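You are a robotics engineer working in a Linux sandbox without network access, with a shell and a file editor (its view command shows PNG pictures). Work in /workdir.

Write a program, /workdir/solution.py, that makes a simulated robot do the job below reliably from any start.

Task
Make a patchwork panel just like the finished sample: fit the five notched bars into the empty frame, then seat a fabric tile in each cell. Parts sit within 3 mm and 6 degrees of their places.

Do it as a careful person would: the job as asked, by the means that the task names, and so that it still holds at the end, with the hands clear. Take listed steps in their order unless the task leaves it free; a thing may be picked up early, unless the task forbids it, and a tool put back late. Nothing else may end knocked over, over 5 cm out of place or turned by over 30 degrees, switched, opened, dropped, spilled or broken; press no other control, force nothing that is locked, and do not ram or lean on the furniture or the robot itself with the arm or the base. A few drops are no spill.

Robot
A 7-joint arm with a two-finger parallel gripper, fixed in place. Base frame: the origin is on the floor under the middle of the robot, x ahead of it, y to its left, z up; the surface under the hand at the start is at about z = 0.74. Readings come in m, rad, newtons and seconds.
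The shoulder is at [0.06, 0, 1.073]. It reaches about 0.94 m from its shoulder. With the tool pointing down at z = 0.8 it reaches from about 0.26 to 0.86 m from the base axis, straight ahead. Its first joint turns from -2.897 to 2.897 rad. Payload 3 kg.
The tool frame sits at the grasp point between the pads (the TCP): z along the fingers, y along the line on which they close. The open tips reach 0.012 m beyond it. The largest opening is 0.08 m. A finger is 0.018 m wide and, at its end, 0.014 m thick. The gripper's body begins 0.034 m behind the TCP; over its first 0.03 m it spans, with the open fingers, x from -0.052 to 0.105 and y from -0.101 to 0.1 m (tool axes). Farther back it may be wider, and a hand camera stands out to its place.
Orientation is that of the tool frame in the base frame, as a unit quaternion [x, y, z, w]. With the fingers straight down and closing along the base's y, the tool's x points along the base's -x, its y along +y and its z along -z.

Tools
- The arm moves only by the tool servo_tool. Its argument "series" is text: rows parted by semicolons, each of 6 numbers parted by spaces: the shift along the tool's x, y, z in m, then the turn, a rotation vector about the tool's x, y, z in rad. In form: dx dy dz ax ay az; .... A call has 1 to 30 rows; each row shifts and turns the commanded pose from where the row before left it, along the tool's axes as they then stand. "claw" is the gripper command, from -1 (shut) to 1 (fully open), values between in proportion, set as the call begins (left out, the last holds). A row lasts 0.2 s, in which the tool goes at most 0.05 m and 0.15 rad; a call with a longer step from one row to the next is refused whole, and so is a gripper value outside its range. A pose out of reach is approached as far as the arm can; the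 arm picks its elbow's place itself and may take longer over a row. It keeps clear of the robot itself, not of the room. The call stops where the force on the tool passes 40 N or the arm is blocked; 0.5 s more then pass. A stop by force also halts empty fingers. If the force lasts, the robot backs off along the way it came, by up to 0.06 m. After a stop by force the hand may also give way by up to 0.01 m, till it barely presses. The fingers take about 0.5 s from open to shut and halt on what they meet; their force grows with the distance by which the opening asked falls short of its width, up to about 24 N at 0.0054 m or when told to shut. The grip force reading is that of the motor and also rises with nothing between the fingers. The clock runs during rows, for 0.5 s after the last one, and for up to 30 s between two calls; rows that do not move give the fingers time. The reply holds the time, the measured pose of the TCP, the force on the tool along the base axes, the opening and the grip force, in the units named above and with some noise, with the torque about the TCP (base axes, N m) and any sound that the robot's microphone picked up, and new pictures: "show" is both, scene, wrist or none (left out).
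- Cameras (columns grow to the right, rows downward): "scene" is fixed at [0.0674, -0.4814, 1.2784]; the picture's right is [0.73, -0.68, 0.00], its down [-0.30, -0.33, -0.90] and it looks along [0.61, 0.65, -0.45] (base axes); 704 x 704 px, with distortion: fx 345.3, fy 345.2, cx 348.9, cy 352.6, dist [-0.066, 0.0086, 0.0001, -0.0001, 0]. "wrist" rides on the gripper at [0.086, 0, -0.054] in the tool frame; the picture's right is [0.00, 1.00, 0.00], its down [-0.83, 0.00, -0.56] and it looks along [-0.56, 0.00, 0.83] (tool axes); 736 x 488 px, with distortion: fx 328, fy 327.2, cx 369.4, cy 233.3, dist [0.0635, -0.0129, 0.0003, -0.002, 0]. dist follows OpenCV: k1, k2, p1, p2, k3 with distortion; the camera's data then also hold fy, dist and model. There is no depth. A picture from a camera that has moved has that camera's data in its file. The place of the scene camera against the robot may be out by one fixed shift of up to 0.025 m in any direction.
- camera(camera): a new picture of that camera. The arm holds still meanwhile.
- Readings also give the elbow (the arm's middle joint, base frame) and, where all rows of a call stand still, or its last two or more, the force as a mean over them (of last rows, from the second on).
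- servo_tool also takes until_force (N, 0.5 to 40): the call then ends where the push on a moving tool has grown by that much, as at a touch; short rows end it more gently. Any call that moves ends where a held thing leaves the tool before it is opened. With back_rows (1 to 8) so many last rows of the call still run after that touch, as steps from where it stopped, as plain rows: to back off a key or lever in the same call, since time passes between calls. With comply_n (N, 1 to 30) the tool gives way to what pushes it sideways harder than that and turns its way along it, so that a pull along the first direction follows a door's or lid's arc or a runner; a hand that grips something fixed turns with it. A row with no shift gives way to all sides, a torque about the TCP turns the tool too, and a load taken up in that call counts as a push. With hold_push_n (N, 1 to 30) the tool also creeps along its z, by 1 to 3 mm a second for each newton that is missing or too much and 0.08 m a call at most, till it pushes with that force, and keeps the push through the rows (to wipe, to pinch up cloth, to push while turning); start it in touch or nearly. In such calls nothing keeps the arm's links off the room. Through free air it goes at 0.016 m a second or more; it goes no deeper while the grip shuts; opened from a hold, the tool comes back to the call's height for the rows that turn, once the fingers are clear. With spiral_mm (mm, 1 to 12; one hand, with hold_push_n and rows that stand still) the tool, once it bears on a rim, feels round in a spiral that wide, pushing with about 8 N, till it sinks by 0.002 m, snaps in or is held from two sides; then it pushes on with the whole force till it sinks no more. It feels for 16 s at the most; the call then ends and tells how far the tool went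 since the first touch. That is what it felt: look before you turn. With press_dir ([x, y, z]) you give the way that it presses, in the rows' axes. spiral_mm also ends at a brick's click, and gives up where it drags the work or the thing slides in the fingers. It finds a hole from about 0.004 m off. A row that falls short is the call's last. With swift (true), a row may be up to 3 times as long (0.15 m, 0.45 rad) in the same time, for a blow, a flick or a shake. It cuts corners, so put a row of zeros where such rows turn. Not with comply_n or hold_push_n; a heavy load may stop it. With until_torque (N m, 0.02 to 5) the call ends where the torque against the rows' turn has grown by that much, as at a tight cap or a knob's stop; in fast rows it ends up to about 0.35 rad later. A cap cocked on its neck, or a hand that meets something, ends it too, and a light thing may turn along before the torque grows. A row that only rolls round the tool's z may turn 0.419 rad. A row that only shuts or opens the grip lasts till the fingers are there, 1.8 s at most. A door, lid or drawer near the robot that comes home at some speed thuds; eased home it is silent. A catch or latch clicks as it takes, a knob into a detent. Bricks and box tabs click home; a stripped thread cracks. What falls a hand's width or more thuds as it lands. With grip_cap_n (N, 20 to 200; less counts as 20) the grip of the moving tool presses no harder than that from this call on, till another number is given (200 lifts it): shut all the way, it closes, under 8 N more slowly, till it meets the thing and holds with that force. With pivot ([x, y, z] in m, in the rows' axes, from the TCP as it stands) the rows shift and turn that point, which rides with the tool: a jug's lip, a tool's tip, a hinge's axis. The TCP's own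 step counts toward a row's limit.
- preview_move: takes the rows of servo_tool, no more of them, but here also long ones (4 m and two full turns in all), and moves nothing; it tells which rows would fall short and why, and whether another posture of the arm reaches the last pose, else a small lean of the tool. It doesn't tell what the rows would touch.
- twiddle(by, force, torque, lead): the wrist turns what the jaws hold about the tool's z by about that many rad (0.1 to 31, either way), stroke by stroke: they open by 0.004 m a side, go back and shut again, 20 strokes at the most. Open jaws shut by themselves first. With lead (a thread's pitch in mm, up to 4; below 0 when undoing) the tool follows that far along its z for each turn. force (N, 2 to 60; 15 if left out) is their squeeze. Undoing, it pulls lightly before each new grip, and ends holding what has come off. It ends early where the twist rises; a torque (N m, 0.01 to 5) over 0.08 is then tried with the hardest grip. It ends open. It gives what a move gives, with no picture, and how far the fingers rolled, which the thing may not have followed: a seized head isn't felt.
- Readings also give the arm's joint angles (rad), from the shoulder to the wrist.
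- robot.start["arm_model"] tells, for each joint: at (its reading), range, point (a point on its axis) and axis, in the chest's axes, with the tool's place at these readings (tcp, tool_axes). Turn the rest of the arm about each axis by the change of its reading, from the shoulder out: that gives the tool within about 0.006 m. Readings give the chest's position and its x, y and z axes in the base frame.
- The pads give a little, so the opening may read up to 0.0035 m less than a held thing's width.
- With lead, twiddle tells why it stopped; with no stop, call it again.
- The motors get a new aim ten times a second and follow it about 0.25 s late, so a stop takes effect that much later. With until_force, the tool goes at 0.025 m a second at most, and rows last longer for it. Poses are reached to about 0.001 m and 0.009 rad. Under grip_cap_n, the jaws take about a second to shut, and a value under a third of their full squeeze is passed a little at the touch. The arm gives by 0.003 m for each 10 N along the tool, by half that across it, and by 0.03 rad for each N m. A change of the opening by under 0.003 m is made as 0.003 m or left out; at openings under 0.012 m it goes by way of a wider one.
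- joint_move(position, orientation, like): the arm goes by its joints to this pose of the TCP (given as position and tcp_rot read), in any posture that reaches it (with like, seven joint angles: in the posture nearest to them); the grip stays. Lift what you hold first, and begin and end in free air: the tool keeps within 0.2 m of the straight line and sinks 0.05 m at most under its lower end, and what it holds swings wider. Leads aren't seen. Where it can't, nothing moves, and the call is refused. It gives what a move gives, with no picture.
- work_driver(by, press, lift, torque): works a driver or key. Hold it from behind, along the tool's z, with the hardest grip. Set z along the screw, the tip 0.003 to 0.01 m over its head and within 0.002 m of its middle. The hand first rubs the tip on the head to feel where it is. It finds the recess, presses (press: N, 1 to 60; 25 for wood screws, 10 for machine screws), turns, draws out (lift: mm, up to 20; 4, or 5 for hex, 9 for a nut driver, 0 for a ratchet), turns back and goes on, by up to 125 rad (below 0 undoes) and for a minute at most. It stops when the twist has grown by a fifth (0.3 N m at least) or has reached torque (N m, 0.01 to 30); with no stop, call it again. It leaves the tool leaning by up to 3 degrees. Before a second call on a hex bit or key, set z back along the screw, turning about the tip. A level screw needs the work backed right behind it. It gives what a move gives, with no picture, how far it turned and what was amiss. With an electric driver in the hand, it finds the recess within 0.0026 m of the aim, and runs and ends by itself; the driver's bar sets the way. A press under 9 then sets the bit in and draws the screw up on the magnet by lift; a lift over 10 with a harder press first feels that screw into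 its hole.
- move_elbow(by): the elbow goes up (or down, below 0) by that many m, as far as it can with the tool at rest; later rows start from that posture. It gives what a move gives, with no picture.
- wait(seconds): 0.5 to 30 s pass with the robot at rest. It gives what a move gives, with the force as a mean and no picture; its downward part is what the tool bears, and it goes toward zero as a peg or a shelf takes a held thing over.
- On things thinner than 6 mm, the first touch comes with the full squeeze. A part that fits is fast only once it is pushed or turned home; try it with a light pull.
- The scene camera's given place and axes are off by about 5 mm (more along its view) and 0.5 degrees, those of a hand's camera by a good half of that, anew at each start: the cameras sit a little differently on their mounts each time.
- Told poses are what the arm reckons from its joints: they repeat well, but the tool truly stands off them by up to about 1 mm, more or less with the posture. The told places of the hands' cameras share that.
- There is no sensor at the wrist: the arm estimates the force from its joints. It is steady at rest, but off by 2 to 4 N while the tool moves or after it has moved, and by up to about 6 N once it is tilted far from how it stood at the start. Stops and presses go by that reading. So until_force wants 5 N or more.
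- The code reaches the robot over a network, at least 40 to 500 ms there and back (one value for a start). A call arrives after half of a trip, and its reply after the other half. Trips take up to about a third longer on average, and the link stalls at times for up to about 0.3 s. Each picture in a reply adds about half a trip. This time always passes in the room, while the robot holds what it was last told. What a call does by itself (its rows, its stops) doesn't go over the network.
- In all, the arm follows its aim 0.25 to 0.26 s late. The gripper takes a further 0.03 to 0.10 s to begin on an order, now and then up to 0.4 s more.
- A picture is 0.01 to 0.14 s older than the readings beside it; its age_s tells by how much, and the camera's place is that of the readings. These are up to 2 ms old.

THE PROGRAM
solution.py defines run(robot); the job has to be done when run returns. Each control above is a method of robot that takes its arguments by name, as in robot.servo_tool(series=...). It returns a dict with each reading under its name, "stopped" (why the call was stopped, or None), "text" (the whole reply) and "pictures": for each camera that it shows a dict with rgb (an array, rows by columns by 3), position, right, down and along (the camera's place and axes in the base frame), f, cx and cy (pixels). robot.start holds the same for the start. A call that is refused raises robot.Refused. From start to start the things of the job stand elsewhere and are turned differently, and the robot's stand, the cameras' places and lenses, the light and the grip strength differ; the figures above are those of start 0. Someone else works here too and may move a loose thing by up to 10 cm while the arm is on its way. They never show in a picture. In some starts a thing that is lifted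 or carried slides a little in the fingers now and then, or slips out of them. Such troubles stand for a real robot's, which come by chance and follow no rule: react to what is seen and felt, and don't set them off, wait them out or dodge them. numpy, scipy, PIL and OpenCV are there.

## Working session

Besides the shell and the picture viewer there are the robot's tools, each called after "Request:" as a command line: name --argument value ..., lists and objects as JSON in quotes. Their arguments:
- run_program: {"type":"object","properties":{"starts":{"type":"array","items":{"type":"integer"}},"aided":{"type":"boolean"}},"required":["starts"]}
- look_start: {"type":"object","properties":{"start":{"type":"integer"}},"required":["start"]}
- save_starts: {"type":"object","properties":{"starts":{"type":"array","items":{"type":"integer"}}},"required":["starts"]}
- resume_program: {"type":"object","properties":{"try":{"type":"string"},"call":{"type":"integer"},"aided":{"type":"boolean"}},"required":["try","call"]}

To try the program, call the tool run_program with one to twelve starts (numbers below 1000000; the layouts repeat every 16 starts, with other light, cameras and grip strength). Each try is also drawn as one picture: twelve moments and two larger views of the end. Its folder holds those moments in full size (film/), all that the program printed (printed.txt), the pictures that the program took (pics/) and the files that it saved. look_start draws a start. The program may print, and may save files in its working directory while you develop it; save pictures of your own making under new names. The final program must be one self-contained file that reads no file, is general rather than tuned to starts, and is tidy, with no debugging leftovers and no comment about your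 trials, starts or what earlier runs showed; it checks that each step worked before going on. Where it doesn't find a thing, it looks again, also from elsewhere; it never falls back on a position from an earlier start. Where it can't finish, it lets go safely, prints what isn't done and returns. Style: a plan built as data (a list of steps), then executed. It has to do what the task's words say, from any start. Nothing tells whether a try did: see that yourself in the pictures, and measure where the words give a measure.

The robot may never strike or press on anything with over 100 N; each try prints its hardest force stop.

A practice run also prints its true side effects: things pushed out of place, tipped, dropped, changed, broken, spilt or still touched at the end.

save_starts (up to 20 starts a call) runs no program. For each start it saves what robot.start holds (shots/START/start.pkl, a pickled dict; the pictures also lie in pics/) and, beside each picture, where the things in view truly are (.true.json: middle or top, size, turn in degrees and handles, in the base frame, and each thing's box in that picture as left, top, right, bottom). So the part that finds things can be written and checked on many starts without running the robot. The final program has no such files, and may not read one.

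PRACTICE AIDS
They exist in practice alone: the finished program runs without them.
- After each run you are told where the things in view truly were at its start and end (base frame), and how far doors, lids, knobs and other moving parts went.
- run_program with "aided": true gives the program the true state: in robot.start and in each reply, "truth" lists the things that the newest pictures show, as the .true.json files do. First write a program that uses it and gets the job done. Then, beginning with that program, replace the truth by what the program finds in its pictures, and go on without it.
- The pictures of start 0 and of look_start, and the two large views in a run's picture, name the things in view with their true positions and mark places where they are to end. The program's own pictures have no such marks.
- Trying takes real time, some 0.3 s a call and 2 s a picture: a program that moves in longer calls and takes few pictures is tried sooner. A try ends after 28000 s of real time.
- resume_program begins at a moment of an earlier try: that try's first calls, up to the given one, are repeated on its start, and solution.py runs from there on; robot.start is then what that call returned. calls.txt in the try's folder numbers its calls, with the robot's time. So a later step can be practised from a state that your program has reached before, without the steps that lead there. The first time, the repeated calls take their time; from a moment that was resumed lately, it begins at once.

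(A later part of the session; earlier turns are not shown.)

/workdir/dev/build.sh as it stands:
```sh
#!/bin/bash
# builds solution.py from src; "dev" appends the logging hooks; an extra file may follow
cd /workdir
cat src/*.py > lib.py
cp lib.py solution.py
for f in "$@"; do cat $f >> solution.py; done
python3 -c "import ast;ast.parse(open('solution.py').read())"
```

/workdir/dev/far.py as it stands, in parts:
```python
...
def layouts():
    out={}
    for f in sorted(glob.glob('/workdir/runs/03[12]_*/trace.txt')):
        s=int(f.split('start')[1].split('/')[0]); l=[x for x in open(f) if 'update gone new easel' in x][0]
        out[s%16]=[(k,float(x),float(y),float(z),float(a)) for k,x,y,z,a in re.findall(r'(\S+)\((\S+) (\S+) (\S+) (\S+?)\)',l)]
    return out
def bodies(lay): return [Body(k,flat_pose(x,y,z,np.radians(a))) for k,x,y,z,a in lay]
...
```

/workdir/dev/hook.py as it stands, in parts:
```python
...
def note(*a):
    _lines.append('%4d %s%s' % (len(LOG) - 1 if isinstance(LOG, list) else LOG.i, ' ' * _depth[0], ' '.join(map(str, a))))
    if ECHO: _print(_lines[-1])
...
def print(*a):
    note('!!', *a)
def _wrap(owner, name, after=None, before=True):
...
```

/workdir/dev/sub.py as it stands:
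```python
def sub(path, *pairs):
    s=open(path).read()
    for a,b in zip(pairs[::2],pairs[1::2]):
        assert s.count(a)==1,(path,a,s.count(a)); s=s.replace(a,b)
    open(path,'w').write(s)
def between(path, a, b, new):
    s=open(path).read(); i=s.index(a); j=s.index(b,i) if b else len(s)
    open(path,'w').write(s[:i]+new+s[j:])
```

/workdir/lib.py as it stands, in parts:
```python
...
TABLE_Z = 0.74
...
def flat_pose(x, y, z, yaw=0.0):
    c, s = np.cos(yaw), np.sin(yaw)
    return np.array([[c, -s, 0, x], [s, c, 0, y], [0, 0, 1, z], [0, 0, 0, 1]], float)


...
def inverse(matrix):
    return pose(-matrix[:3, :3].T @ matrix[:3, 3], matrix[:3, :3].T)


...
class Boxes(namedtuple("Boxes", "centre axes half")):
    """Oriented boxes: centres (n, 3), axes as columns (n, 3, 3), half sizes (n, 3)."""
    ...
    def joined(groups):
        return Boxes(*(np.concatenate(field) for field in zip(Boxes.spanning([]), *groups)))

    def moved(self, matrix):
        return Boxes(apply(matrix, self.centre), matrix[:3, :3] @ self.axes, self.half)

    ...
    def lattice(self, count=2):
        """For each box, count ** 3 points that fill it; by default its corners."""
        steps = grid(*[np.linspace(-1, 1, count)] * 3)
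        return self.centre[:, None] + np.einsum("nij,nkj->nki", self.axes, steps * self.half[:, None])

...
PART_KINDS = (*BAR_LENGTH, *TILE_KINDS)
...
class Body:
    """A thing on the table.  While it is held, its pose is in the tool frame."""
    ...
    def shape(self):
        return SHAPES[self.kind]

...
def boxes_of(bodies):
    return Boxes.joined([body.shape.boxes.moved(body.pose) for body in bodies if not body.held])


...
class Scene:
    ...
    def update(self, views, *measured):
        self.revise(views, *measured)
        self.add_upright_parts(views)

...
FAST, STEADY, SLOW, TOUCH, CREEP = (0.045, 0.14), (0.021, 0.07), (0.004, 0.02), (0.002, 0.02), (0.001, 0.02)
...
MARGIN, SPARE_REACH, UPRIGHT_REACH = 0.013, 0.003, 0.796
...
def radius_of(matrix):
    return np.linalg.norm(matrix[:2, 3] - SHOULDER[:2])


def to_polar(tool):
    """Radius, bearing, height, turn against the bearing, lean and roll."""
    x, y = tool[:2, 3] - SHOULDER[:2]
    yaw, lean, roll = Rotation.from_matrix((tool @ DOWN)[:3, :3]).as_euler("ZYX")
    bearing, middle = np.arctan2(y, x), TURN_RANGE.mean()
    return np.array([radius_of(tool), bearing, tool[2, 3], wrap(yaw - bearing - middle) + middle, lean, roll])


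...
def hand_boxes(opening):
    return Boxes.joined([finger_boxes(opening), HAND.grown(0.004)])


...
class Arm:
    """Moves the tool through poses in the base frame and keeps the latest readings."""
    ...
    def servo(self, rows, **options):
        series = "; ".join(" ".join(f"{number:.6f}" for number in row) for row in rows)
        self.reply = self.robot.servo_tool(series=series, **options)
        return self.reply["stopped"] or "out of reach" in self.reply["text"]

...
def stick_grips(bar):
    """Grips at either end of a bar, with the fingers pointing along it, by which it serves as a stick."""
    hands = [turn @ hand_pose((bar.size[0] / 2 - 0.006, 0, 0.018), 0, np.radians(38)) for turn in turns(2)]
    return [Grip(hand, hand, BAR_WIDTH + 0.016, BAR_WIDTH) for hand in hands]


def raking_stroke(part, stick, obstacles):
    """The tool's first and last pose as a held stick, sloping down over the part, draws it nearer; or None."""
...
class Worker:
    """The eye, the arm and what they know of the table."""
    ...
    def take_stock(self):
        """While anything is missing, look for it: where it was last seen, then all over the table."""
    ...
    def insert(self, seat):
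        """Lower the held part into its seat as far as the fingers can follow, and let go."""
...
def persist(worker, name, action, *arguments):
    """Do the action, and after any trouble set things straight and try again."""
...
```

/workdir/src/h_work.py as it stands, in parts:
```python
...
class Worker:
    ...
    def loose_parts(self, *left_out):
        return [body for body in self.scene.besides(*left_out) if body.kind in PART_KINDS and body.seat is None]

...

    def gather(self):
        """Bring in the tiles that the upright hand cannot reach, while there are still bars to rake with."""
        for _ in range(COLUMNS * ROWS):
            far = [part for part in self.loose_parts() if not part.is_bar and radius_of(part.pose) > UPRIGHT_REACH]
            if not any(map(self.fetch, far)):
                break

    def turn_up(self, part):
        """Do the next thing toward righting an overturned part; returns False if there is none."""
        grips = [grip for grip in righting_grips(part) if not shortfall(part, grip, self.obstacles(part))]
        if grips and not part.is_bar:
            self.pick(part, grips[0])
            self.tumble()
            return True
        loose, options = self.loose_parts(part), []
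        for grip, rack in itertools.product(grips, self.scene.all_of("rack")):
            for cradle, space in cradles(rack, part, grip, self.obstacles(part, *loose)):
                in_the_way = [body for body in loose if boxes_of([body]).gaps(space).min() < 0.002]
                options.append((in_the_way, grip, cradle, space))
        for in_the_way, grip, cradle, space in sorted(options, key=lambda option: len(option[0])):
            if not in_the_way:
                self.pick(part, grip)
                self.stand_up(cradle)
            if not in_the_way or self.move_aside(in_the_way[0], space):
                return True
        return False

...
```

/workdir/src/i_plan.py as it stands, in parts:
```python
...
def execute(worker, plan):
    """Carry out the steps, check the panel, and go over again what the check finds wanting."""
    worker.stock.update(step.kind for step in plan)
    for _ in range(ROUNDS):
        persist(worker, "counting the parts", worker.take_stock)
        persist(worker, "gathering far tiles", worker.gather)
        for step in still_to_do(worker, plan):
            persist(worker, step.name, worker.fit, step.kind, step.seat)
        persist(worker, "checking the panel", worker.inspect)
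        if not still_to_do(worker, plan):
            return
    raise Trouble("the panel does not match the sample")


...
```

```bash
cd /workdir && cat src/b_shapes.py
```

```text
# -------------------------------------------------------------------- shapes

class Shape:
    """Boxes (for collisions and occlusion) and sampled edges (for fitting).

    An edge is (start, end, normal of one face, normal of the other face).
    The samples of short edges weigh more, as they alone fix a bar's ends.
    """

    def __init__(self, boxes, edges=(), spacing=0.004, rounding=0.0, outline_only=False):
        self.boxes, self.rounding, self.outline_only = boxes, rounding, outline_only
        rows, weights = [], []
        for start, end, first, second in (np.array(edge, float) for edge in edges):
            length = np.linalg.norm(end - start)
            count = max(5, round(length / spacing))
            inset = min(0.002 / length, 0.22)
            for share in np.linspace(inset, 1 - inset, count):
                rows.append([start + share * (end - start), unit(end - start), unit(first), unit(second)])
                weights.append(5 / count)
        self.weight = np.array(weights) ** 0.7
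        self.point, self.tangent, self.first, self.second = np.reshape(rows, (-1, 4, 3)).transpose(1, 0, 2)


def mirrored(edges, *axes):
    """The edges together with their mirror images in the given axes."""
    edges = np.array(edges, float)
    for axis in axes:
        edges = np.concatenate([edges, edges * np.where(np.arange(3) == axis, -1, 1)])
    return list(edges)


def lattice_lines(cells):
    """Where the bars run between so many cells."""
    return (np.arange(1, cells) - cells / 2) * PITCH


def stretches(length, gaps):
    """What is left of a line of this length between slots at the given places."""
    cuts = [-length / 2] + [gap + side * SLOT_WIDTH / 2 for gap in gaps for side in (-1, 1)] + [length / 2]
    return list(zip(cuts[::2], cuts[1::2]))


def frame_shape():
    """Origin on the table under the middle, x along the length."""
    def long_walls(length, width, inner_length, inner_width, cells):
        z, outer, inner = FRAME_HEIGHT, width / 2, inner_width / 2
        back, half = inner + SLOT_DEPTH, SLOT_WIDTH / 2
        edges = [((-length / 2, outer, z), (length / 2, outer, z), UP, (0, 1, 0))]
        for a, b in stretches(inner_length, lattice_lines(cells)):
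            edges.append(((a, inner, z), (b, inner, z), UP, (0, -1, 0)))
        for x in lattice_lines(cells):
            edges.append(((x - half, back, z), (x + half, back, z), UP, (0, -1, 0)))
            edges += [((x + s * half, inner, z), (x + s * half, back, z), UP, (-s, 0, 0)) for s in (-1, 1)]
        spans = [(-length / 2, length / 2, s * back, s * outer, 0, z) for s in (-1, 1)]
        spans += [(a, b, s * inner, s * back, 0, z)
                  for a, b in stretches(length, lattice_lines(cells)) for s in (-1, 1)]
        return np.array(mirrored(edges, 1)), np.array(spans)

    edges, spans = long_walls(FRAME_LENGTH, FRAME_WIDTH, OPENING_LENGTH, OPENING_WIDTH, COLUMNS)
    end_edges, end_spans = long_walls(FRAME_WIDTH, FRAME_LENGTH, OPENING_WIDTH, OPENING_LENGTH, ROWS)
    floor = (-FRAME_LENGTH / 2, FRAME_LENGTH / 2, -FRAME_WIDTH / 2, FRAME_WIDTH / 2, 0, FRAME_FLOOR)
    return Shape(Boxes.spanning([floor, *spans, *end_spans[:, [2, 3, 0, 1, 4, 5]]]),
                 [*edges, *end_edges[..., [1, 0, 2]]], spacing=0.004, rounding=0.0003)


def bar_shape(kind):
    """Origin under the middle, x along it; long bars are notched above, short ones below."""
    length, y, z = BAR_LENGTH[kind], BAR_WIDTH / 2, BAR_HEIGHT
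    whole = [(-length / 2, length / 2)]
    cut = stretches(length, lattice_lines(COLUMNS if kind == "long" else ROWS))
    upper, lower = (cut, whole) if kind == "long" else (whole, cut)
    edges = []
    for pieces, level, outer, facing in ((upper, z / 2, z, UP), (lower, z / 2, 0, -UP)):
        for a, b in pieces:
            edges += mirrored([((a, y, outer), (b, y, outer), facing, (0, 1, 0))], 1)
            for x, side in ((a, -1), (b, 1)):
                edges.append(((x, -y, outer), (x, y, outer), facing, (side, 0, 0)))
                edges += mirrored([((x, y, level), (x, y, outer), (side, 0, 0), (0, 1, 0))], 1)
    spans = [(a, b, -y, y, z / 2, z) for a, b in upper] + [(a, b, -y, y, 0, z / 2) for a, b in lower]
    return Shape(Boxes.spanning(spans), edges, spacing=0.003, rounding=0.0006)


def tile_shape():
    """Origin under the middle; the blue half of a two-colour tile lies toward (1, 1)."""
    side, top, low, high = TILE_SIDE / 2, TILE_BROW_SIDE / 2, TILE_SHOULDER, TILE_BROW
    bevel, flat = np.array([high - low, 0, side - top]), side - TILE_CORNER
    edges = np.array([((side, -flat, TILE_FOOT), (side, flat, TILE_FOOT), (1, 0, 0), -UP),
                      ((side, -flat, low), (side, flat, low), (1, 0, 0), bevel),
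                      ((top, -flat, high), (top, flat, high), bevel, UP),
                      *mirrored([((side, flat, 0), (side, flat, low), (1, 0, 0), (1, 1, 0))], 1)], float)
    turned = [edge @ flat_pose(0, 0, 0, k * QUARTER)[:3, :3].T for k in range(4) for edge in edges]
    spans = [(-side, side, -side, side, TILE_FOOT, low), (-0.018, 0.018, -0.018, 0.018, 0, TILE_HEIGHT)]
    return Shape(Boxes.spanning(spans), turned, spacing=0.002, outline_only=True)


def rack_shape():
    """Origin on the table under the middle; the bars lie along x, across two toothed rails."""
    x, y, z = RACK_WIDTH / 2, RACK_LENGTH / 2, RACK_PLATE
    teeth = stretches(RACK_LENGTH, RACK_PITCH * np.arange(-2, 3))
    edges = [((x, -y, z), (x, y, z), UP, (1, 0, 0))]
    edges += mirrored([((0, y, z), (RAIL_INNER, y, z), UP, (0, 1, 0))], 1)
    edges += [((rail, a, RAIL_TOP), (rail, b, RAIL_TOP), UP, (side, 0, 0))
              for a, b in teeth for rail, side in ((RAIL_INNER, -1), (RAIL_OUTER, 1))]
    edges += mirrored([((RAIL_INNER, y, RAIL_TOP), (RAIL_OUTER, y, RAIL_TOP), UP, (0, 1, 0))], 1)
    spans = [(s * RAIL_INNER, s * RAIL_OUTER, a, b, 0, top)
             for a, b, top in [(-y, y, RACK_SEAT), *((a, b, RAIL_TOP) for a, b in teeth)] for s in (-1, 1)]
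    return Shape(Boxes.spanning([(-x, x, -y, y, 0, z), *spans]), mirrored(edges, 0), rounding=0.0005)


# The sample panel on its easel, whose origin is on the table under the middle
# of its front edge, with x toward the back.  The panel's y runs up the slope.
PANEL_ON_EASEL = (pose((0.094, 0, 0.096), Rotation.from_euler("y", -SAMPLE_SLOPE).as_matrix())
                  @ flat_pose(0, 0, 0, -QUARTER))


def easel_shape():
    x, y = FRAME_LENGTH / 2, FRAME_WIDTH / 2
    stand = Boxes.spanning([(0, 0.184, -0.12, 0.12, 0, 0.008), (0, 0.02, -0.12, 0.12, 0, 0.037),
                            (0.07, 0.184, -0.1, 0.1, 0, 0.05), (0.12, 0.16, -0.1, 0.1, 0, 0.14)])
    panel = Boxes.spanning([(-x, x, -y, y, 0, FRAME_HEIGHT), (-0.11, 0.11, -0.082, 0.082, 0, 0.035)])
    rim = mirrored([((0, y, FRAME_HEIGHT), (x, y, FRAME_HEIGHT), UP, (0, 1, 0)),
                    ((x, -y, FRAME_HEIGHT), (x, y, FRAME_HEIGHT), UP, (1, 0, 0))], 0)
    turn = PANEL_ON_EASEL[:3, :3].T
    edges = [(*apply(PANEL_ON_EASEL, edge[:2]), *(edge[2:] @ turn)) for edge in rim]
    edges.append(((0, -0.12, 0), (0, 0.12, 0), (-1, 0, 0), -UP))
    return Shape(Boxes.joined([stand, panel.moved(PANEL_ON_EASEL)]), edges)


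def finger_boxes(opening):
    """The fingers in the tool frame: tips first, then their shanks."""
    gap = opening / 2
    parts = [(0.009, 0, 0.014, -0.006, 0.012), (0.0105, 0.005, 0.02, -0.016, -0.006),
             (0.0105, 0.009, 0.0265, -0.036, -0.016)]
    return Boxes.spanning([(-x, x, s * (gap + inner), s * (gap + outer), low, high)
                           for x, inner, outer, low, high in parts for s in (-1, 1)])


HAND = Boxes.spanning([
    (-0.019, 0.019, -0.095, 0.095, -0.044, -0.034),  # underside of the palm
    (-0.025, 0.025, -0.103, 0.101, -0.07, -0.044),   # palm
    (-0.032, 0.032, -0.105, 0.101, -0.13, -0.07),    # back of the hand
    (-0.053, -0.02, -0.025, 0.025, -0.095, -0.04),   # block opposite the camera
    (0.07, 0.111, -0.018, 0.018, -0.082, -0.041),    # camera
    (0.02, 0.08, -0.008, 0.008, -0.105, -0.062),     # camera boom
    (-0.055, 0.055, -0.075, 0.095, -0.28, -0.13)])   # wrist

TILE_KINDS = ("red", "yellow", "blue", "two-colour")
PART_KINDS = (*BAR_LENGTH, *TILE_KINDS)
SHAPES = {"frame": frame_shape(), "rack": rack_shape(), "easel": easel_shape(),
          **{kind: bar_shape(kind) for kind in BAR_LENGTH}, **dict.fromkeys(TILE_KINDS, tile_shape())}


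class Body:
    """A thing on the table.  While it is held, its pose is in the tool frame."""

    def __init__(self, kind, matrix):
        self.kind, self.pose, self.held = kind, matrix, False
        self.seat = None  # its pose in the frame, once it is fitted
        self.is_astray = False  # it has fallen, and lies overturned or on something else

    @property
    def shape(self):
        return SHAPES[self.kind]

    @property
    def is_bar(self):
        return self.kind in BAR_LENGTH

    @property
    def size(self):
        if self.is_bar:
            return np.array([BAR_LENGTH[self.kind], BAR_WIDTH, BAR_HEIGHT])
        return np.array([TILE_SIDE, TILE_SIDE, TILE_HEIGHT])

    @property
    def middle(self):
        return pose(UP * self.size / 2)

    @property
    def is_racked(self):
        return self.is_bar and not self.held and abs(self.pose[2, 3] - TABLE_Z - RACK_SEAT) < 0.001

    @property
    def xy(self):
        return self.pose[:2, 3]

    def pose_in(self, view):
        return view.tool @ self.pose if self.held else self.pose


def boxes_of(bodies):
    return Boxes.joined([body.shape.boxes.moved(body.pose) for body in bodies if not body.held])


def misfit(part, actual, wanted):
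    """How far the part's corners are off: sideways at the most, and the height of each."""
    corners = part.shape.boxes.lattice().reshape(-1, 3)
    offsets = apply(actual, corners) - apply(wanted, corners)
    return np.hypot(offsets[:, 0], offsets[:, 1]).max(), offsets[:, 2]


def footings(part):
    """Poses under the middle of the part as it lies, seen from the part, with its size along their axes."""
    upward = (part.pose[:3, :3] @ CUBE_TURNS)[:, 2, 2]
    for turn in CUBE_TURNS[upward > upward.max() - 1e-9]:
        size = abs(turn.T) @ part.size
        if size[1] <= TILE_SIDE:
            yield part.middle @ pose(rotation=turn) @ pose(-UP * size / 2), size
```

```bash
cd /workdir && cat > /tmp/r68.py <<'E'
import sys; sys.path.insert(0,'/workdir/dev')
from far import *
LAY=layouts(); B=bodies(LAY[4]); 
B=[b for b in B if b.kind!='long']; p=Body('long',flat_pose(.942,.311,TABLE_Z,np.radians(69)))
im=np.full((700,700,3),255,'u1'); P=lambda p:np.int32(np.c_[(0.58-p[:,1])*1200,(1.1-p[:,0])*1200])
def draw(bx,c):
    for pts in bx.lattice(): cv2.polylines(im,[cv2.convexHull(P(pts))],True,c,1)
for b in B: draw(boxes_of([b]),(120,120,120))
draw(boxes_of([p]),(255,0,0))
a=np.linspace(-1,1,60)
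for rr in(.8,.9): cv2.polylines(im,[P(np.c_[.06+rr*np.cos(a),rr*np.sin(a)])],False,(0,160,0),1)
for k in ('short','long'):
    bar=Body(k,np.eye(4)); obs=boxes_of([b for b in B if not b.is_bar])
    st=raking_stroke(p,Body(k,inverse(stick_grips(bar)[0].after)),obs)
    print(k, st and (st[0][:3,3],st[1][:3,3],np.degrees(to_polar(st[0])[4])))
    if st:
        for t in st: draw(Boxes.joined([hand_boxes(.008),bar.shape.boxes.moved(inverse(stick_grips(bar)[0].after))]).moved(t),(0,0,255))
cv2.imwrite('/tmp/a.png',im[...,::-1])
E
python3 /tmp/r68.py; grep -v "sight\|lower\|let_go\|measure_held" runs/037_start68/trace.txt | grep "park\|pick" | cut -c1-150
```

```text
short None
long (array([0.78696825, 0.37051111, 0.87758846]), array([0.70294601, 0.40276423, 0.87758846]), np.float64(8.00000000000001))
 151   pick two-colour(0.819 -0.420 0.740 -154) grip([-0. -2. 20.] o64 ypr[-90.  34.   0.])
 162   park
 171   pick short(0.675 0.337 0.755 82) grip([ 0. -0. 16.] o24 ypr[0. 0. 0.])
 181   park
 190   pick long(0.712 0.302 0.769 82 tilt180) grip([-71.   0.  -2.] o24 ypr[  -0.    0. -180.])
 208   pick short(0.714 0.331 0.755 82) grip([ 0.  0. 16.] o24 ypr[-0. -0.  0.])
 220   park
 228  pick long(0.631 0.010 0.763 -90 tilt180) grip([ 0.  0. -6.] o24 ypr[  0.   0. 180.])
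 261   pick short(0.635 0.342 0.755 82) grip([-0.  0. 16.] o24 ypr[-0. -0.  0.])
 273   park
 281  pick long(0.666 0.326 0.764 83 tilt91) grip([ 0. 10.  7.] o30 ypr[  0.   0. -90.])
 314  pick long(0.753 0.326 0.755 82) grip([ 0.  0. 15.] o24 ypr[0. 0. 0.])
```

```bash
cd /workdir && cat > /tmp/e.py <<'E'
import sys; sys.path.insert(0,'/workdir/dev')
from sub import *
between('src/h_work.py','    def gather(self):','    def turn_up','''    def gather(self):
        """Bring in the parts that the upright hand cannot reach, while there are still bars to rake with."""
        for _ in range(sum(self.stock.values())):
            far = [part for part in self.loose_parts() if radius_of(part.pose) > UPRIGHT_REACH]
            if not any(map(self.fetch, sorted(far, key=lambda part: radius_of(part.pose)))):
                break

''')
sub('src/i_plan.py','gathering far tiles','gathering far parts')
E
cat dev/sub.py; python3 /tmp/e.py; grep -n -A12 "def gather" src/h_work.py
```

```text
def sub(path, *pairs):
    s=open(path).read()
    for a,b in zip(pairs[::2],pairs[1::2]):
        assert s.count(a)==1,(path,a,s.count(a)); s=s.replace(a,b)
    open(path,'w').write(s)
def between(path, a, b, new):
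    s=open(path).read(); i=s.index(a); j=s.index(b,i) if b else len(s)
    open(path,'w').write(s[:i]+new+s[j:])
361:    def gather(self):
362-        """Bring in the parts that the upright hand cannot reach, while there are still bars to rake with."""
363-        for _ in range(sum(self.stock.values())):
364-            far = [part for part in self.loose_parts() if radius_of(part.pose) > UPRIGHT_REACH]
365-            if not any(map(self.fetch, sorted(far, key=lambda part: radius_of(part.pose)))):
366-                break
367-
368-    def turn_up(self, part):
369-        """Do the next thing toward righting an overturned part; returns False if there is none."""
370-        grips = [grip for grip in righting_grips(part) if not shortfall(part, grip, self.obstacles(part))]
371-        if grips and not part.is_bar:
372-            self.pick(part, grips[0])
373-            self.tumble()
```

```bash
cd /workdir && cat > dev/x_rake.py <<'E'

# test harness: pretends that far parts cannot be gripped, to exercise the raking
_fetching_grip = fetching_grip
def fetching_grip(part, obstacles):
    return None if radius_of(part.pose) > 0.835 and not part.is_racked else _fetching_grip(part, obstacles)
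_wrap(Worker, 'draw_in')
_rs = raking_stroke
def raking_stroke(part, stick, obstacles):
    r = _rs(part, stick, obstacles); note('stroke', r and (r[0][:3, 3].round(3), r[1][:3, 3].round(3), np.degrees(to_polar(r[0])[3:]).round())); return r
_f = Arm.follow; _W = []
_init = Worker.__init__
def _init2(w, robot):
    _init(w, robot); _W.append(w)
Worker.__init__ = _init2
def _f2(arm, goals, pace=FAST, rest=0, **o):
    raking = len(goals) == 2 and pace == SLOW and o.get('until_force') == 10
    if raking: _f(arm, [goals[0]], pace, 1, **o); arm.servo([np.zeros(6)], show='both'); note('PIC')
    r = _f(arm, goals, pace, rest, **o)
    if raking: arm.servo([np.zeros(6)], show='both'); note('PIC')
    return r
Arm.follow = _f2
def execute(worker, plan):
    worker.stock.update(step.kind for step in plan); worker.take_stock()
    persist(worker, 'gather', worker.gather)
    for step in plan[:2]: persist(worker, step.name, worker.fit, step.kind, step.seat)
E
dev/build.sh dev/hook.py dev/x_rake.py; python3 - <<'E'
import sys; sys.path.insert(0,'/workdir/dev')
from far import *
for s,l in sorted(layouts().items()): print(s,[(b.kind,round(radius_of(b.pose),3),'R' if b.is_racked else '') for b in bodies(l) if b.kind in PART_KINDS and radius_of(b.pose)>.796])
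E
```

```text
0 [('blue', np.float64(0.815), '')]
1 [('long', np.float64(0.81), ''), ('red', np.float64(0.855), '')]
2 [('short', np.float64(0.798), 'R'), ('red', np.float64(0.82), ''), ('red', np.float64(0.86), '')]
3 [('long', np.float64(0.802), ''), ('red', np.float64(0.807), ''), ('blue', np.float64(0.829), '')]
4 [('long', np.float64(0.802), 'R'), ('long', np.float64(0.869), ''), ('two-colour', np.float64(0.869), '')]
5 [('long', np.float64(0.867), ''), ('two-colour', np.float64(0.822), '')]
6 [('long', np.float64(0.878), ''), ('blue', np.float64(0.812), ''), ('blue', np.float64(0.821), '')]
7 [('long', np.float64(0.885), ''), ('blue', np.float64(0.852), '')]
8 [('long', np.float64(0.809), ''), ('two-colour', np.float64(0.831), ''), ('blue', np.float64(0.872), '')]
9 [('long', np.float64(0.803), 'R'), ('long', np.float64(0.875), '')]
10 [('long', np.float64(0.863), 'R'), ('long', np.float64(0.829), 'R'), ('two-colour', np.float64(0.85), '')]
11 [('long', np.float64(0.869), ''), ('two-colour', np.float64(0.858), '')]
12 [('red', np.float64(0.827), ''), ('yellow', np.float64(0.845), '')]
13 []
14 [('two-colour', np.float64(0.834), ''), ('blue', np.float64(0.855), '')]
15 [('short', np.float64(0.848), 'R'), ('short', np.float64(0.823), 'R'), ('short', np.float64(0.799), 'R')]
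```

Request:
run_program --starts '[68,23,24,27]'

```text
start 68: the program ran to its end; ended at 561 s after 243 calls; force stops 0; side effects: none; picture: runs/038_start68/film.png
truly, at the start (base frame, m): empty panel frame middle [0.66, 0.02, 0.752], turned -90.0 degrees; long lattice bar middle [0.794, 0.319, 0.762], turned -98.0 degrees; long lattice bar middle [0.86, 0.335, 0.747], turned 64.0 degrees; short lattice bar middle [0.715, 0.33, 0.762], turned -98.0 degrees; short lattice bar middle [0.676, 0.336, 0.762], turned -98.0 degrees; short lattice bar middle [0.636, 0.342, 0.762], turned -98.0 degrees; red fabric tile middle [0.362, -0.209, 0.752], turned -74.0 degrees; two-colour fabric tile middle [0.82, -0.421, 0.752], turned 26.0 degrees; two-colour fabric tile middle [0.657, -0.346, 0.752], turned -4.0 degrees; red fabric tile middle [0.544, -0.367, 0.752], turned -160.0 degrees; yellow fabric tile middle [0.42, 0.236, 0.752], turned -83.0 degrees; blue fabric tile middle [0.49, 0.011, 0.752], turned -77.0 degrees; blue fabric tile middle [0.574, 0.512, 0.752], turned -82.0 degrees; yellow fabric tile middle [0.441, -0.151, 0.752], turned -30.0 degrees; red fabric tile middle [0.62, -0.157, 0.752], turned -48.0 degrees; two-colour fabric tile middle [0.643, -0.259, 0.752], turned 128.0 degrees
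truly, at the end (base frame, m): empty panel frame middle [0.66, 0.02, 0.752], turned -90.0 degrees; long lattice bar middle [0.631, 0.02, 0.757], turned -90.0 degrees; long lattice bar middle [0.86, 0.335, 0.747], turned 64.0 degrees; short lattice bar middle [0.715, 0.33, 0.762], turned -98.0 degrees; short lattice bar middle [0.675, 0.336, 0.762], turned -98.0 degrees; short lattice bar middle [0.635, 0.342, 0.762], turned -98.0 degrees; red fabric tile middle [0.362, -0.209, 0.752], turned -74.0 degrees; two-colour fabric tile middle [0.746, -0.395, 0.752], turned 26.0 degrees; two-colour fabric tile middle [0.657, -0.346, 0.752], turned -4.0 degrees; red fabric tile middle [0.544, -0.367, 0.752], turned -160.0 degrees; yellow fabric tile middle [0.42, 0.236, 0.752], turned -83.0 degrees; blue fabric tile middle [0.49, 0.011, 0.752], turned -77.0 degrees; blue fabric tile middle [0.574, 0.512, 0.752], turned -82.0 degrees; yellow fabric tile middle [0.441, -0.151, 0.752], turned -30.0 degrees; red fabric tile middle [0.62, -0.157, 0.752], turned -48.0 degrees; two-colour fabric tile middle [0.643, -0.259, 0.752], turned 128.0 degrees

start 23: the program ran to its end; ended at 468 s after 220 calls; force stops 0; side effects: none; picture: runs/038_start23/film.png
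truly, at the start (base frame, m): empty panel frame middle [0.634, 0.091, 0.752], turned 90.0 degrees; long lattice bar middle [0.809, 0.472, 0.747], turned 91.0 degrees; long lattice bar middle [0.697, 0.436, 0.762], turned -115.0 degrees; short lattice bar middle [0.661, 0.453, 0.762], turned -115.0 degrees; short lattice bar middle [0.624, 0.469, 0.762], turned -115.0 degrees; short lattice bar middle [0.588, 0.486, 0.762], turned -115.0 degrees; red fabric tile middle [0.434, 0.013, 0.752], turned 178.0 degrees; two-colour fabric tile middle [0.675, -0.108, 0.752], turned 164.0 degrees; two-colour fabric tile middle [0.438, 0.145, 0.752], turned 90.0 degrees; red fabric tile middle [0.789, -0.083, 0.752], turned 17.0 degrees; yellow fabric tile middle [0.316, 0.315, 0.752], turned -99.0 degrees; blue fabric tile middle [0.571, -0.128, 0.752], turned -28.0 degrees; blue fabric tile middle [0.87, 0.256, 0.752], turned 103.0 degrees; yellow fabric tile middle [0.601, -0.242, 0.752], turned 26.0 degrees; red fabric tile middle [0.343, -0.202, 0.752], turned -144.0 degrees; two-colour fabric tile middle [0.46, -0.255, 0.752], turned 41.0 degrees
truly, at the end (base frame, m):

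start 24: the program ran to its end; ended at 469 s after 209 calls; force stops 0; side effects: none; picture: runs/038_start24/film.png
truly, at the start (base frame, m): empty panel frame middle [0.634, -0.057, 0.752], turned -91.0 degrees; long lattice bar middle [0.826, 0.26, 0.747], turned -89.0 degrees; long lattice bar middle [0.719, 0.207, 0.762], turned -88.0 degrees; short lattice bar middle [0.679, 0.205, 0.762], turned -88.0 degrees; short lattice bar middle [0.639, 0.203, 0.762], turned -88.0 degrees; short lattice bar middle [0.599, 0.202, 0.762], turned -88.0 degrees; red fabric tile middle [0.407, -0.39, 0.752], turned -41.0 degrees; two-colour fabric tile middle [0.77, -0.431, 0.752], turned 175.0 degrees; two-colour fabric tile middle [0.412, -0.109, 0.752], turned -96.0 degrees; red fabric tile middle [0.64, -0.323, 0.752], turned 104.0 degrees; yellow fabric tile middle [0.424, 0.171, 0.752], turned 70.0 degrees; blue fabric tile middle [0.898, -0.239, 0.752], turned 146.0 degrees; blue fabric tile middle [0.486, 0.349, 0.752], turned -106.0 degrees; yellow fabric tile middle [0.747, -0.277, 0.752], turned -158.0 degrees; red fabric tile middle [0.562, -0.385, 0.752], turned -23.0 degrees; two-colour fabric tile middle [0.385, -0.203, 0.752], turned -81.0 degrees
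truly, at the end (base frame, m): empty panel frame middle [0.634, -0.057, 0.752], turned -91.0 degrees; long lattice bar middle [0.663, -0.058, 0.757], turned -91.0 degrees; long lattice bar middle [0.605, -0.057, 0.757], turned -91.0 degrees; short lattice bar middle [0.679, 0.205, 0.762], turned -88.0 degrees; short lattice bar middle [0.639, 0.203, 0.762], turned -88.0 degrees; short lattice bar middle [0.599, 0.202, 0.762], turned -88.0 degrees; red fabric tile middle [0.407, -0.39, 0.752], turned -41.0 degrees; two-colour fabric tile middle [0.56, -0.271, 0.752], turned 175.0 degrees; two-colour fabric tile middle [0.412, -0.109, 0.752], turned -96.0 degrees; red fabric tile middle [0.64, -0.323, 0.752], turned 104.0 degrees; yellow fabric tile middle [0.424, 0.171, 0.752], turned 70.0 degrees; blue fabric tile middle [0.826, -0.191, 0.752], turned 147.0 degrees; blue fabric tile middle [0.486, 0.349, 0.752], turned -106.0 degrees; yellow fabric tile middle [0.747, -0.277, 0.752], turned -158.0 degrees; red fabric tile middle [0.562, -0.385, 0.752], turned -23.0 degrees; two-colour fabric tile middle [0.385, -0.203, 0.752], turned -81.0 degrees

start 27: the program ran to its end; ended at 608 s after 264 calls; force stops 0; side effects: none; picture: runs/038_start27/film.png
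truly, at the start (base frame, m): empty panel frame middle [0.673, 0.105, 0.752], turned 15.0 degrees; long lattice bar middle [0.849, 0.364, 0.747], turned -125.0 degrees; long lattice bar middle [0.433, 0.26, 0.747], turned 1.0 degrees; short lattice bar middle [0.691, 0.37, 0.762], turned -90.0 degrees; short lattice bar middle [0.651, 0.37, 0.762], turned -90.0 degrees; short lattice bar middle [0.611, 0.37, 0.762], turned -90.0 degrees; red fabric tile middle [0.438, -0.071, 0.752], turned -139.0 degrees; two-colour fabric tile middle [0.792, -0.215, 0.752], turned 97.0 degrees; two-colour fabric tile middle [0.699, -0.417, 0.752], turned 147.0 degrees; red fabric tile middle [0.713, -0.165, 0.752], turned 142.0 degrees; yellow fabric tile middle [0.448, 0.32, 0.752], turned -58.0 degrees; blue fabric tile middle [0.635, -0.143, 0.752], turned 5.0 degrees; blue fabric tile middle [0.417, 0.188, 0.752], turned 101.0 degrees; yellow fabric tile middle [0.444, -0.238, 0.752], turned 95.0 degrees; red fabric tile middle [0.598, -0.254, 0.752], turned -150.0 degrees; two-colour fabric tile middle [0.863, -0.304, 0.752], turned 0.0 degrees
truly, at the end (base frame, m): empty panel frame middle [0.674, 0.106, 0.752], turned 15.0 degrees; long lattice bar middle [0.849, 0.364, 0.747], turned -125.0 degrees; long lattice bar middle [0.681, 0.078, 0.757], turned 15.0 degrees; short lattice bar middle [0.691, 0.37, 0.762], turned -90.0 degrees; short lattice bar middle [0.651, 0.37, 0.762], turned -90.0 degrees; short lattice bar middle [0.611, 0.37, 0.762], turned -90.0 degrees; red fabric tile middle [0.438, -0.071, 0.752], turned -139.0 degrees; two-colour fabric tile middle [0.792, -0.215, 0.752], turned 97.0 degrees; two-colour fabric tile middle [0.699, -0.417, 0.752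], turned 147.0 degrees; red fabric tile middle [0.713, -0.165, 0.752], turned 142.0 degrees; yellow fabric tile middle [0.448, 0.32, 0.752], turned -58.0 degrees; blue fabric tile middle [0.635, -0.143, 0.752], turned 5.0 degrees; blue fabric tile middle [0.417, 0.188, 0.752], turned 101.0 degrees; yellow fabric tile middle [0.444, -0.238, 0.752], turned 95.0 degrees; red fabric tile middle [0.598, -0.254, 0.752], turned -150.0 degrees; two-colour fabric tile middle [0.71, -0.271, 0.752], turned 0.0 degrees
```

```bash
cd /workdir && for s in 68 23 24 27; do echo == $s; grep -v "sight\|lower\|let_go\|measure_held\|take_stock\|add_any_part [a-z]" runs/038_start$s/trace.txt | sed -n 4,60p | sed 's/array//g' | cut -c1-150 | awk '!/stroke/||!seen[$0]++' | head -48; done
```

```text
== 68
  29 gather
  29  move_aside long(0.793 0.319 0.755 82)
  29   pick long(0.793 0.319 0.755 82) grip([-0.  1. 16.] o26 ypr[-0.  0. -0.])
  38   park
  45  move_aside long(0.858 0.335 0.740 64)
  45  make_room long(0.858 0.335 0.740 64)
  45  rake long(0.858 0.335 0.740 64)
  45   stroke None
  45  move_aside two-colour(0.819 -0.420 0.740 -155)
  45  make_room two-colour(0.819 -0.420 0.740 -155)
  45  rake two-colour(0.819 -0.420 0.740 -155)
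  45   stroke (([ 0.705, -0.379,  0.905]), ([ 0.606, -0.343,  0.905]), ([191.,   2.,   0.]))
  45   stroke (([ 0.748, -0.394,  0.872]), ([ 0.65 , -0.359,  0.872]), ([190.,   2.,   0.]))
  45   pick long(0.410 0.405 0.740 82) grip([112.   0.  18.] o24 ypr[ 0. 38.  0.])
  56   draw_in two-colour(0.819 -0.420 0.740 -155) long(0.078 0.000 0.083 180 tilt143)
  56    stroke (([ 0.705, -0.379,  0.905]), ([ 0.606, -0.343,  0.905]), ([191.,   1.,   0.]))
  59    forget two-colour(0.819 -0.420 0.740 -155)
  61    PIC
  63    PIC
  64    recover
  64      search
  74       add_any_part -> blue(0.572 0.512 0.740 9) astray False
  74      survey
  97      update gone new two-colour(0.746 -0.395 0.740 -153)
  97     park
 102       STOP stopped in row 18: touch [-0.2, -0.2, 3.9] 0.0072
 107  move_aside long(0.858 0.335 0.740 64)
 107  make_room long(0.858 0.335 0.740 64)
 107  rake long(0.858 0.335 0.740 64)
 107   stroke None
 107 fit long
 107  pick long(0.435 0.380 0.740 -142) grip([ 0.  0. 15.] o24 ypr[0. 0. 0.])
 119  insert
 128  press long(0.631 0.021 0.750 90)
 132 fit long
 132  move_aside long(0.858 0.335 0.740 64)
 132  make_room long(0.858 0.335 0.740 64)
 132  rake long(0.858 0.335 0.740 64)
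 132   stroke None
 132  forget long(0.858 0.335 0.740 64)
 132 !! long bar 2: the part cannot be taken where it lies
 132 recover
 132   search
 142    add_any_part -> long(0.859 0.336 0.740 64) astray False
 142 fit long
 142  move_aside long(0.859 0.336 0.740 64)
== 23
  29 gather
  29  move_aside blue(0.870 0.255 0.740 14)
  29  make_room blue(0.870 0.255 0.740 14)
  29  rake blue(0.870 0.255 0.740 14)
  29   stroke (([0.743, 0.224, 0.905]), ([0.636, 0.198, 0.905]), ([176.,   2.,  -0.]))
  29   stroke (([0.788, 0.235, 0.872]), ([0.681, 0.209, 0.872]), ([176.,   2.,  -0.]))
  29   move_aside short(0.588 0.485 0.755 66)
  29    pick short(0.588 0.485 0.755 66) grip([-0.  0. 16.] o24 ypr[ 0.  0. -0.])
  40    park
  48  move_aside blue(0.870 0.255 0.740 14)
  48  make_room blue(0.870 0.255 0.740 14)
  48  rake blue(0.870 0.255 0.740 14)
  48   stroke (([0.743, 0.224, 0.905]), ([0.636, 0.198, 0.905]), ([176.,   2.,  -0.]))
  48   stroke (([0.788, 0.235, 0.872]), ([0.681, 0.209, 0.872]), ([176.,   2.,  -0.]))
  48   pick short(0.485 0.405 0.740 95) grip([83.  0. 18.] o24 ypr[ 0. 38.  0.])
  57   draw_in blue(0.870 0.255 0.740 14) short(0.055 0.000 0.066 180 tilt142)
  57    stroke (([0.787, 0.235, 0.873]), ([0.681, 0.209, 0.873]), ([176.,   2.,   0.]))
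  59    forget blue(0.870 0.255 0.740 14)
  61    PIC
  63    PIC
  64    recover
  64      search
  74       add_any_part -> blue(0.790 0.236 0.740 104) astray False
  74     park
  82  move_aside long(0.810 0.471 0.740 -88)
  82  make_room long(0.810 0.471 0.740 -88)
  82  rake long(0.810 0.471 0.740 -88)
  82   stroke None
  82 fit long
  82  pick long(0.698 0.435 0.755 65) grip([ 0.  0. 15.] o24 ypr[0. 0. 0.])
  94  insert
  99    STOP stopped in row 8: touch [-2.1, 0.2, 2.7] 0.0075
 100    STOP stopped in row 4: touch [-1.0, 1.0, 1.5] 0.0075
 105  press long(0.607 0.091 0.750 90)
 108   STOP stopped in row 13: touch [-1.3, 0.9, 0.2] 0.0
 109 fit long
 109  move_aside long(0.810 0.471 0.740 -88)
 109  make_room long(0.810 0.471 0.740 -88)
 109  rake long(0.810 0.471 0.740 -88)
 109   stroke None
 109  forget long(0.810 0.471 0.740 -88)
 109 !! long bar 2: the part cannot be taken where it lies
 109 recover
 109   search
 119    add_any_part -> long(0.810 0.472 0.740 -88) astray False
 119 fit long
== 24
  28 gather
  28  move_aside long(0.826 0.260 0.740 -89)
  28   pick long(0.826 0.260 0.740 -89) grip([ 1. -0. 18.] o24 ypr[-180.  -10.   -1.])
  38   park
  46  move_aside two-colour(0.770 -0.431 0.740 -5)
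  46   pick two-colour(0.770 -0.431 0.740 -5) grip([-1. -0. 19.] o64 ypr[  0. -12.   0.])
  56   park
  64  move_aside blue(0.898 -0.240 0.740 -34)
  64  make_room blue(0.898 -0.240 0.740 -34)
  64  rake blue(0.898 -0.240 0.740 -34)
  64   stroke None
  64   stroke (([ 0.789, -0.167,  0.905]), ([ 0.693, -0.104,  0.905]), ([159.,   2.,  -0.]))
  64   pick long(0.718 0.206 0.755 -88) grip([112.   0.  18.] o24 ypr[ 0. 38.  0.])
  74   draw_in blue(0.898 -0.240 0.740 -34) long(0.078 0.000 0.083 -180 tilt142)
  74    stroke (([ 0.789, -0.167,  0.906]), ([ 0.693, -0.103,  0.906]), ([159.,   2.,  -0.]))
  78    forget blue(0.898 -0.240 0.740 -34)
  80    PIC
  82    PIC
  83    recover
  83      search
  83      survey
  92       STOP stopped in row 10: the held thing left the tool [0.8, -0.4, -2.1] 0.0
  93 !! gather: the arm was stopped: stopped in row 10: the held thing left the tool; the commanded pose is now the measured one
  93 recover
  93  forget long(0.504 -0.082 1.001 -10 tilt42)
  93   search
 103    add_any_part -> long(0.576 -0.077 0.761 -10 tilt6) astray True
 103    add_any_part -> long(0.576 -0.077 0.761 -10 tilt6) astray True
 103   search
 103   survey
 121   update gone new blue(0.825 -0.192 0.740 -32)
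 121 gather
 121 fit long
 121  move_aside long(0.576 -0.077 0.761 -10 tilt6)
 121   pick long(0.576 -0.077 0.761 -10 tilt6) grip([-0.  0. 16.] o24 ypr[180.  -0.  -0.])
 132   park
 136     STOP stopped in row 16: touch [0.5, -0.5, 0.4] 0.0075
 137     STOP stopped in row 2: touch [0.6, -0.3, 0.9] 0.0075
 140    forget long(0.435 0.080 0.740 20)
 140     search
 155      add_any_part -> long(0.435 0.081 0.740 20) astray False
 155  pick long(0.435 0.081 0.740 20) grip([ 0.  0. 15.] o24 ypr[180.   0.   0.])
 164  insert
 183  press long(0.606 -0.057 0.750 -91)
 186   STOP stopped in row 13: touch [-0.7, -0.8, 3.0] 0.0
 187 fit long
 187  pick long(0.608 0.405 0.740 -119) grip([ 0.  0. 15.] o24 ypr[180.   0.   0.])
 197  insert
== 27
  27 gather
  27  move_aside two-colour(0.862 -0.304 0.740 -180)
  27  make_room two-colour(0.862 -0.304 0.740 -180)
  27  rake two-colour(0.862 -0.304 0.740 -180)
  27   stroke (([ 0.809, -0.251,  0.872]), ([ 0.777, -0.219,  0.872]), ([154.,   2.,  -0.]))
  27   stroke (([ 0.776, -0.218,  0.905]), ([ 0.744, -0.187,  0.905]), ([152.,   2.,  -0.]))
  27   pick long(0.434 0.260 0.740 1) grip([-112.    0.   18.] o24 ypr[180.  38.   0.])
  40   draw_in two-colour(0.862 -0.304 0.740 -180) long(0.077 0.000 0.084 -0 tilt142)
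  40    stroke (([ 0.777, -0.218,  0.906]), ([ 0.745, -0.186,  0.906]), ([152.,   2.,   0.]))
  42    forget two-colour(0.862 -0.304 0.740 -180)
  44    PIC
  46    PIC
  47    recover
  47      search
  57       add_any_part -> two-colour(0.846 -0.290 0.740 -180) astray False
  57     park
  66  move_aside two-colour(0.846 -0.290 0.740 -180)
  66  make_room two-colour(0.846 -0.290 0.740 -180)
  66  rake two-colour(0.846 -0.290 0.740 -180)
  66   stroke (([ 0.793, -0.237,  0.872]), ([ 0.775, -0.22 ,  0.872]), ([153.,   2.,   0.]))
  66   stroke (([ 0.76 , -0.205,  0.905]), ([ 0.742, -0.187,  0.905]), ([152.,   2.,   0.]))
  66   pick long(0.485 -0.395 0.740 -30) grip([-112.    0.   18.] o24 ypr[180.  38.   0.])
  76   draw_in two-colour(0.846 -0.290 0.740 -180) long(0.077 0.000 0.084 -0 tilt142)
  76    stroke (([ 0.761, -0.205,  0.907]), ([ 0.743, -0.187,  0.907]), ([151.,   2.,   0.]))
  79    forget two-colour(0.846 -0.290 0.740 -180)
  81    PIC
  83    PIC
  84    recover
  84      search
  94       add_any_part -> two-colour(0.838 -0.281 0.740 180) astray False
  94     park
  98      forget two-colour(0.475 -0.314 0.740 31)
  98      update gone two-colour(0.475 -0.314 0.740 31) new two-colour(0.522 -0.352 0.740 26)
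 106  move_aside two-colour(0.838 -0.281 0.740 180)
 106   pick two-colour(0.838 -0.281 0.740 180) grip([ 1. -0. 19.] o64 ypr[180. -10.  -0.])
 119   park
 127  move_aside long(0.848 0.364 0.740 55)
 127  make_room long(0.848 0.364 0.740 55)
 127  rake long(0.848 0.364 0.740 55)
 127   stroke None
 127 fit long
 127  pick long(0.485 -0.420 0.740 -30) grip([ 0.  0. 15.] o24 ypr[0. 0. 0.])
 137  insert
 147  press long(0.681 0.078 0.750 15)
 150   STOP stopped in row 13: touch [0.4, 0.5, 2.2] 0.0
 151 fit long
 151  move_aside long(0.848 0.364 0.740 55)
 151  make_room long(0.848 0.364 0.740 55)
```

```bash
cd /workdir && cat dev/pics.py; ls runs/038_start23/pics | sed -n 1,200p | grep -n scene; python3 - <<'E'
import cv2,glob,numpy as np
f=sorted(glob.glob('/workdir/runs/038_start23/pics/*_scene.png'))[-2:]; print(f)
ims=[]
for x in f:
    a=cv2.imread(x)[200:420,180:480]; b=cv2.imread(x.replace('scene','wrist'))
    ims.append(np.hstack([cv2.resize(a,(600,440)),cv2.resize(b,(664,440))]))
cv2.imwrite('/tmp/a.png',np.vstack(ims))
E
```

```text
# python3 dev/pics.py RUN i j k ... [scale] : pictures at (or just before) these calls
import sys; sys.path.insert(0,'dev')
from data import *
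L=loadlog(sys.argv[1]); ims=[]; sc=1
for a in sys.argv[2:]:
    if '.' in a: sc=float(a); continue
    i=int(a)
    while 'wrist' not in L[i][2].get('pictures',{}): i-=1
    im=(255*(np.asarray(L[i][2]['pictures']['wrist']['rgb'])/255.)**.75).astype('u1'); cv2.putText(im,str(i),(5,20),0,.7,(0,255,0),2); ims.append(im)
tile_images(ims,2 if len(ims)<5 else 3,sc=sc)
1:000_scene.json
2:000_scene.png
41:080_scene.json
42:080_scene.png
45:082_scene.json
46:082_scene.png
['/workdir/runs/038_start23/pics/080_scene.png', '/workdir/runs/038_start23/pics/082_scene.png']
```

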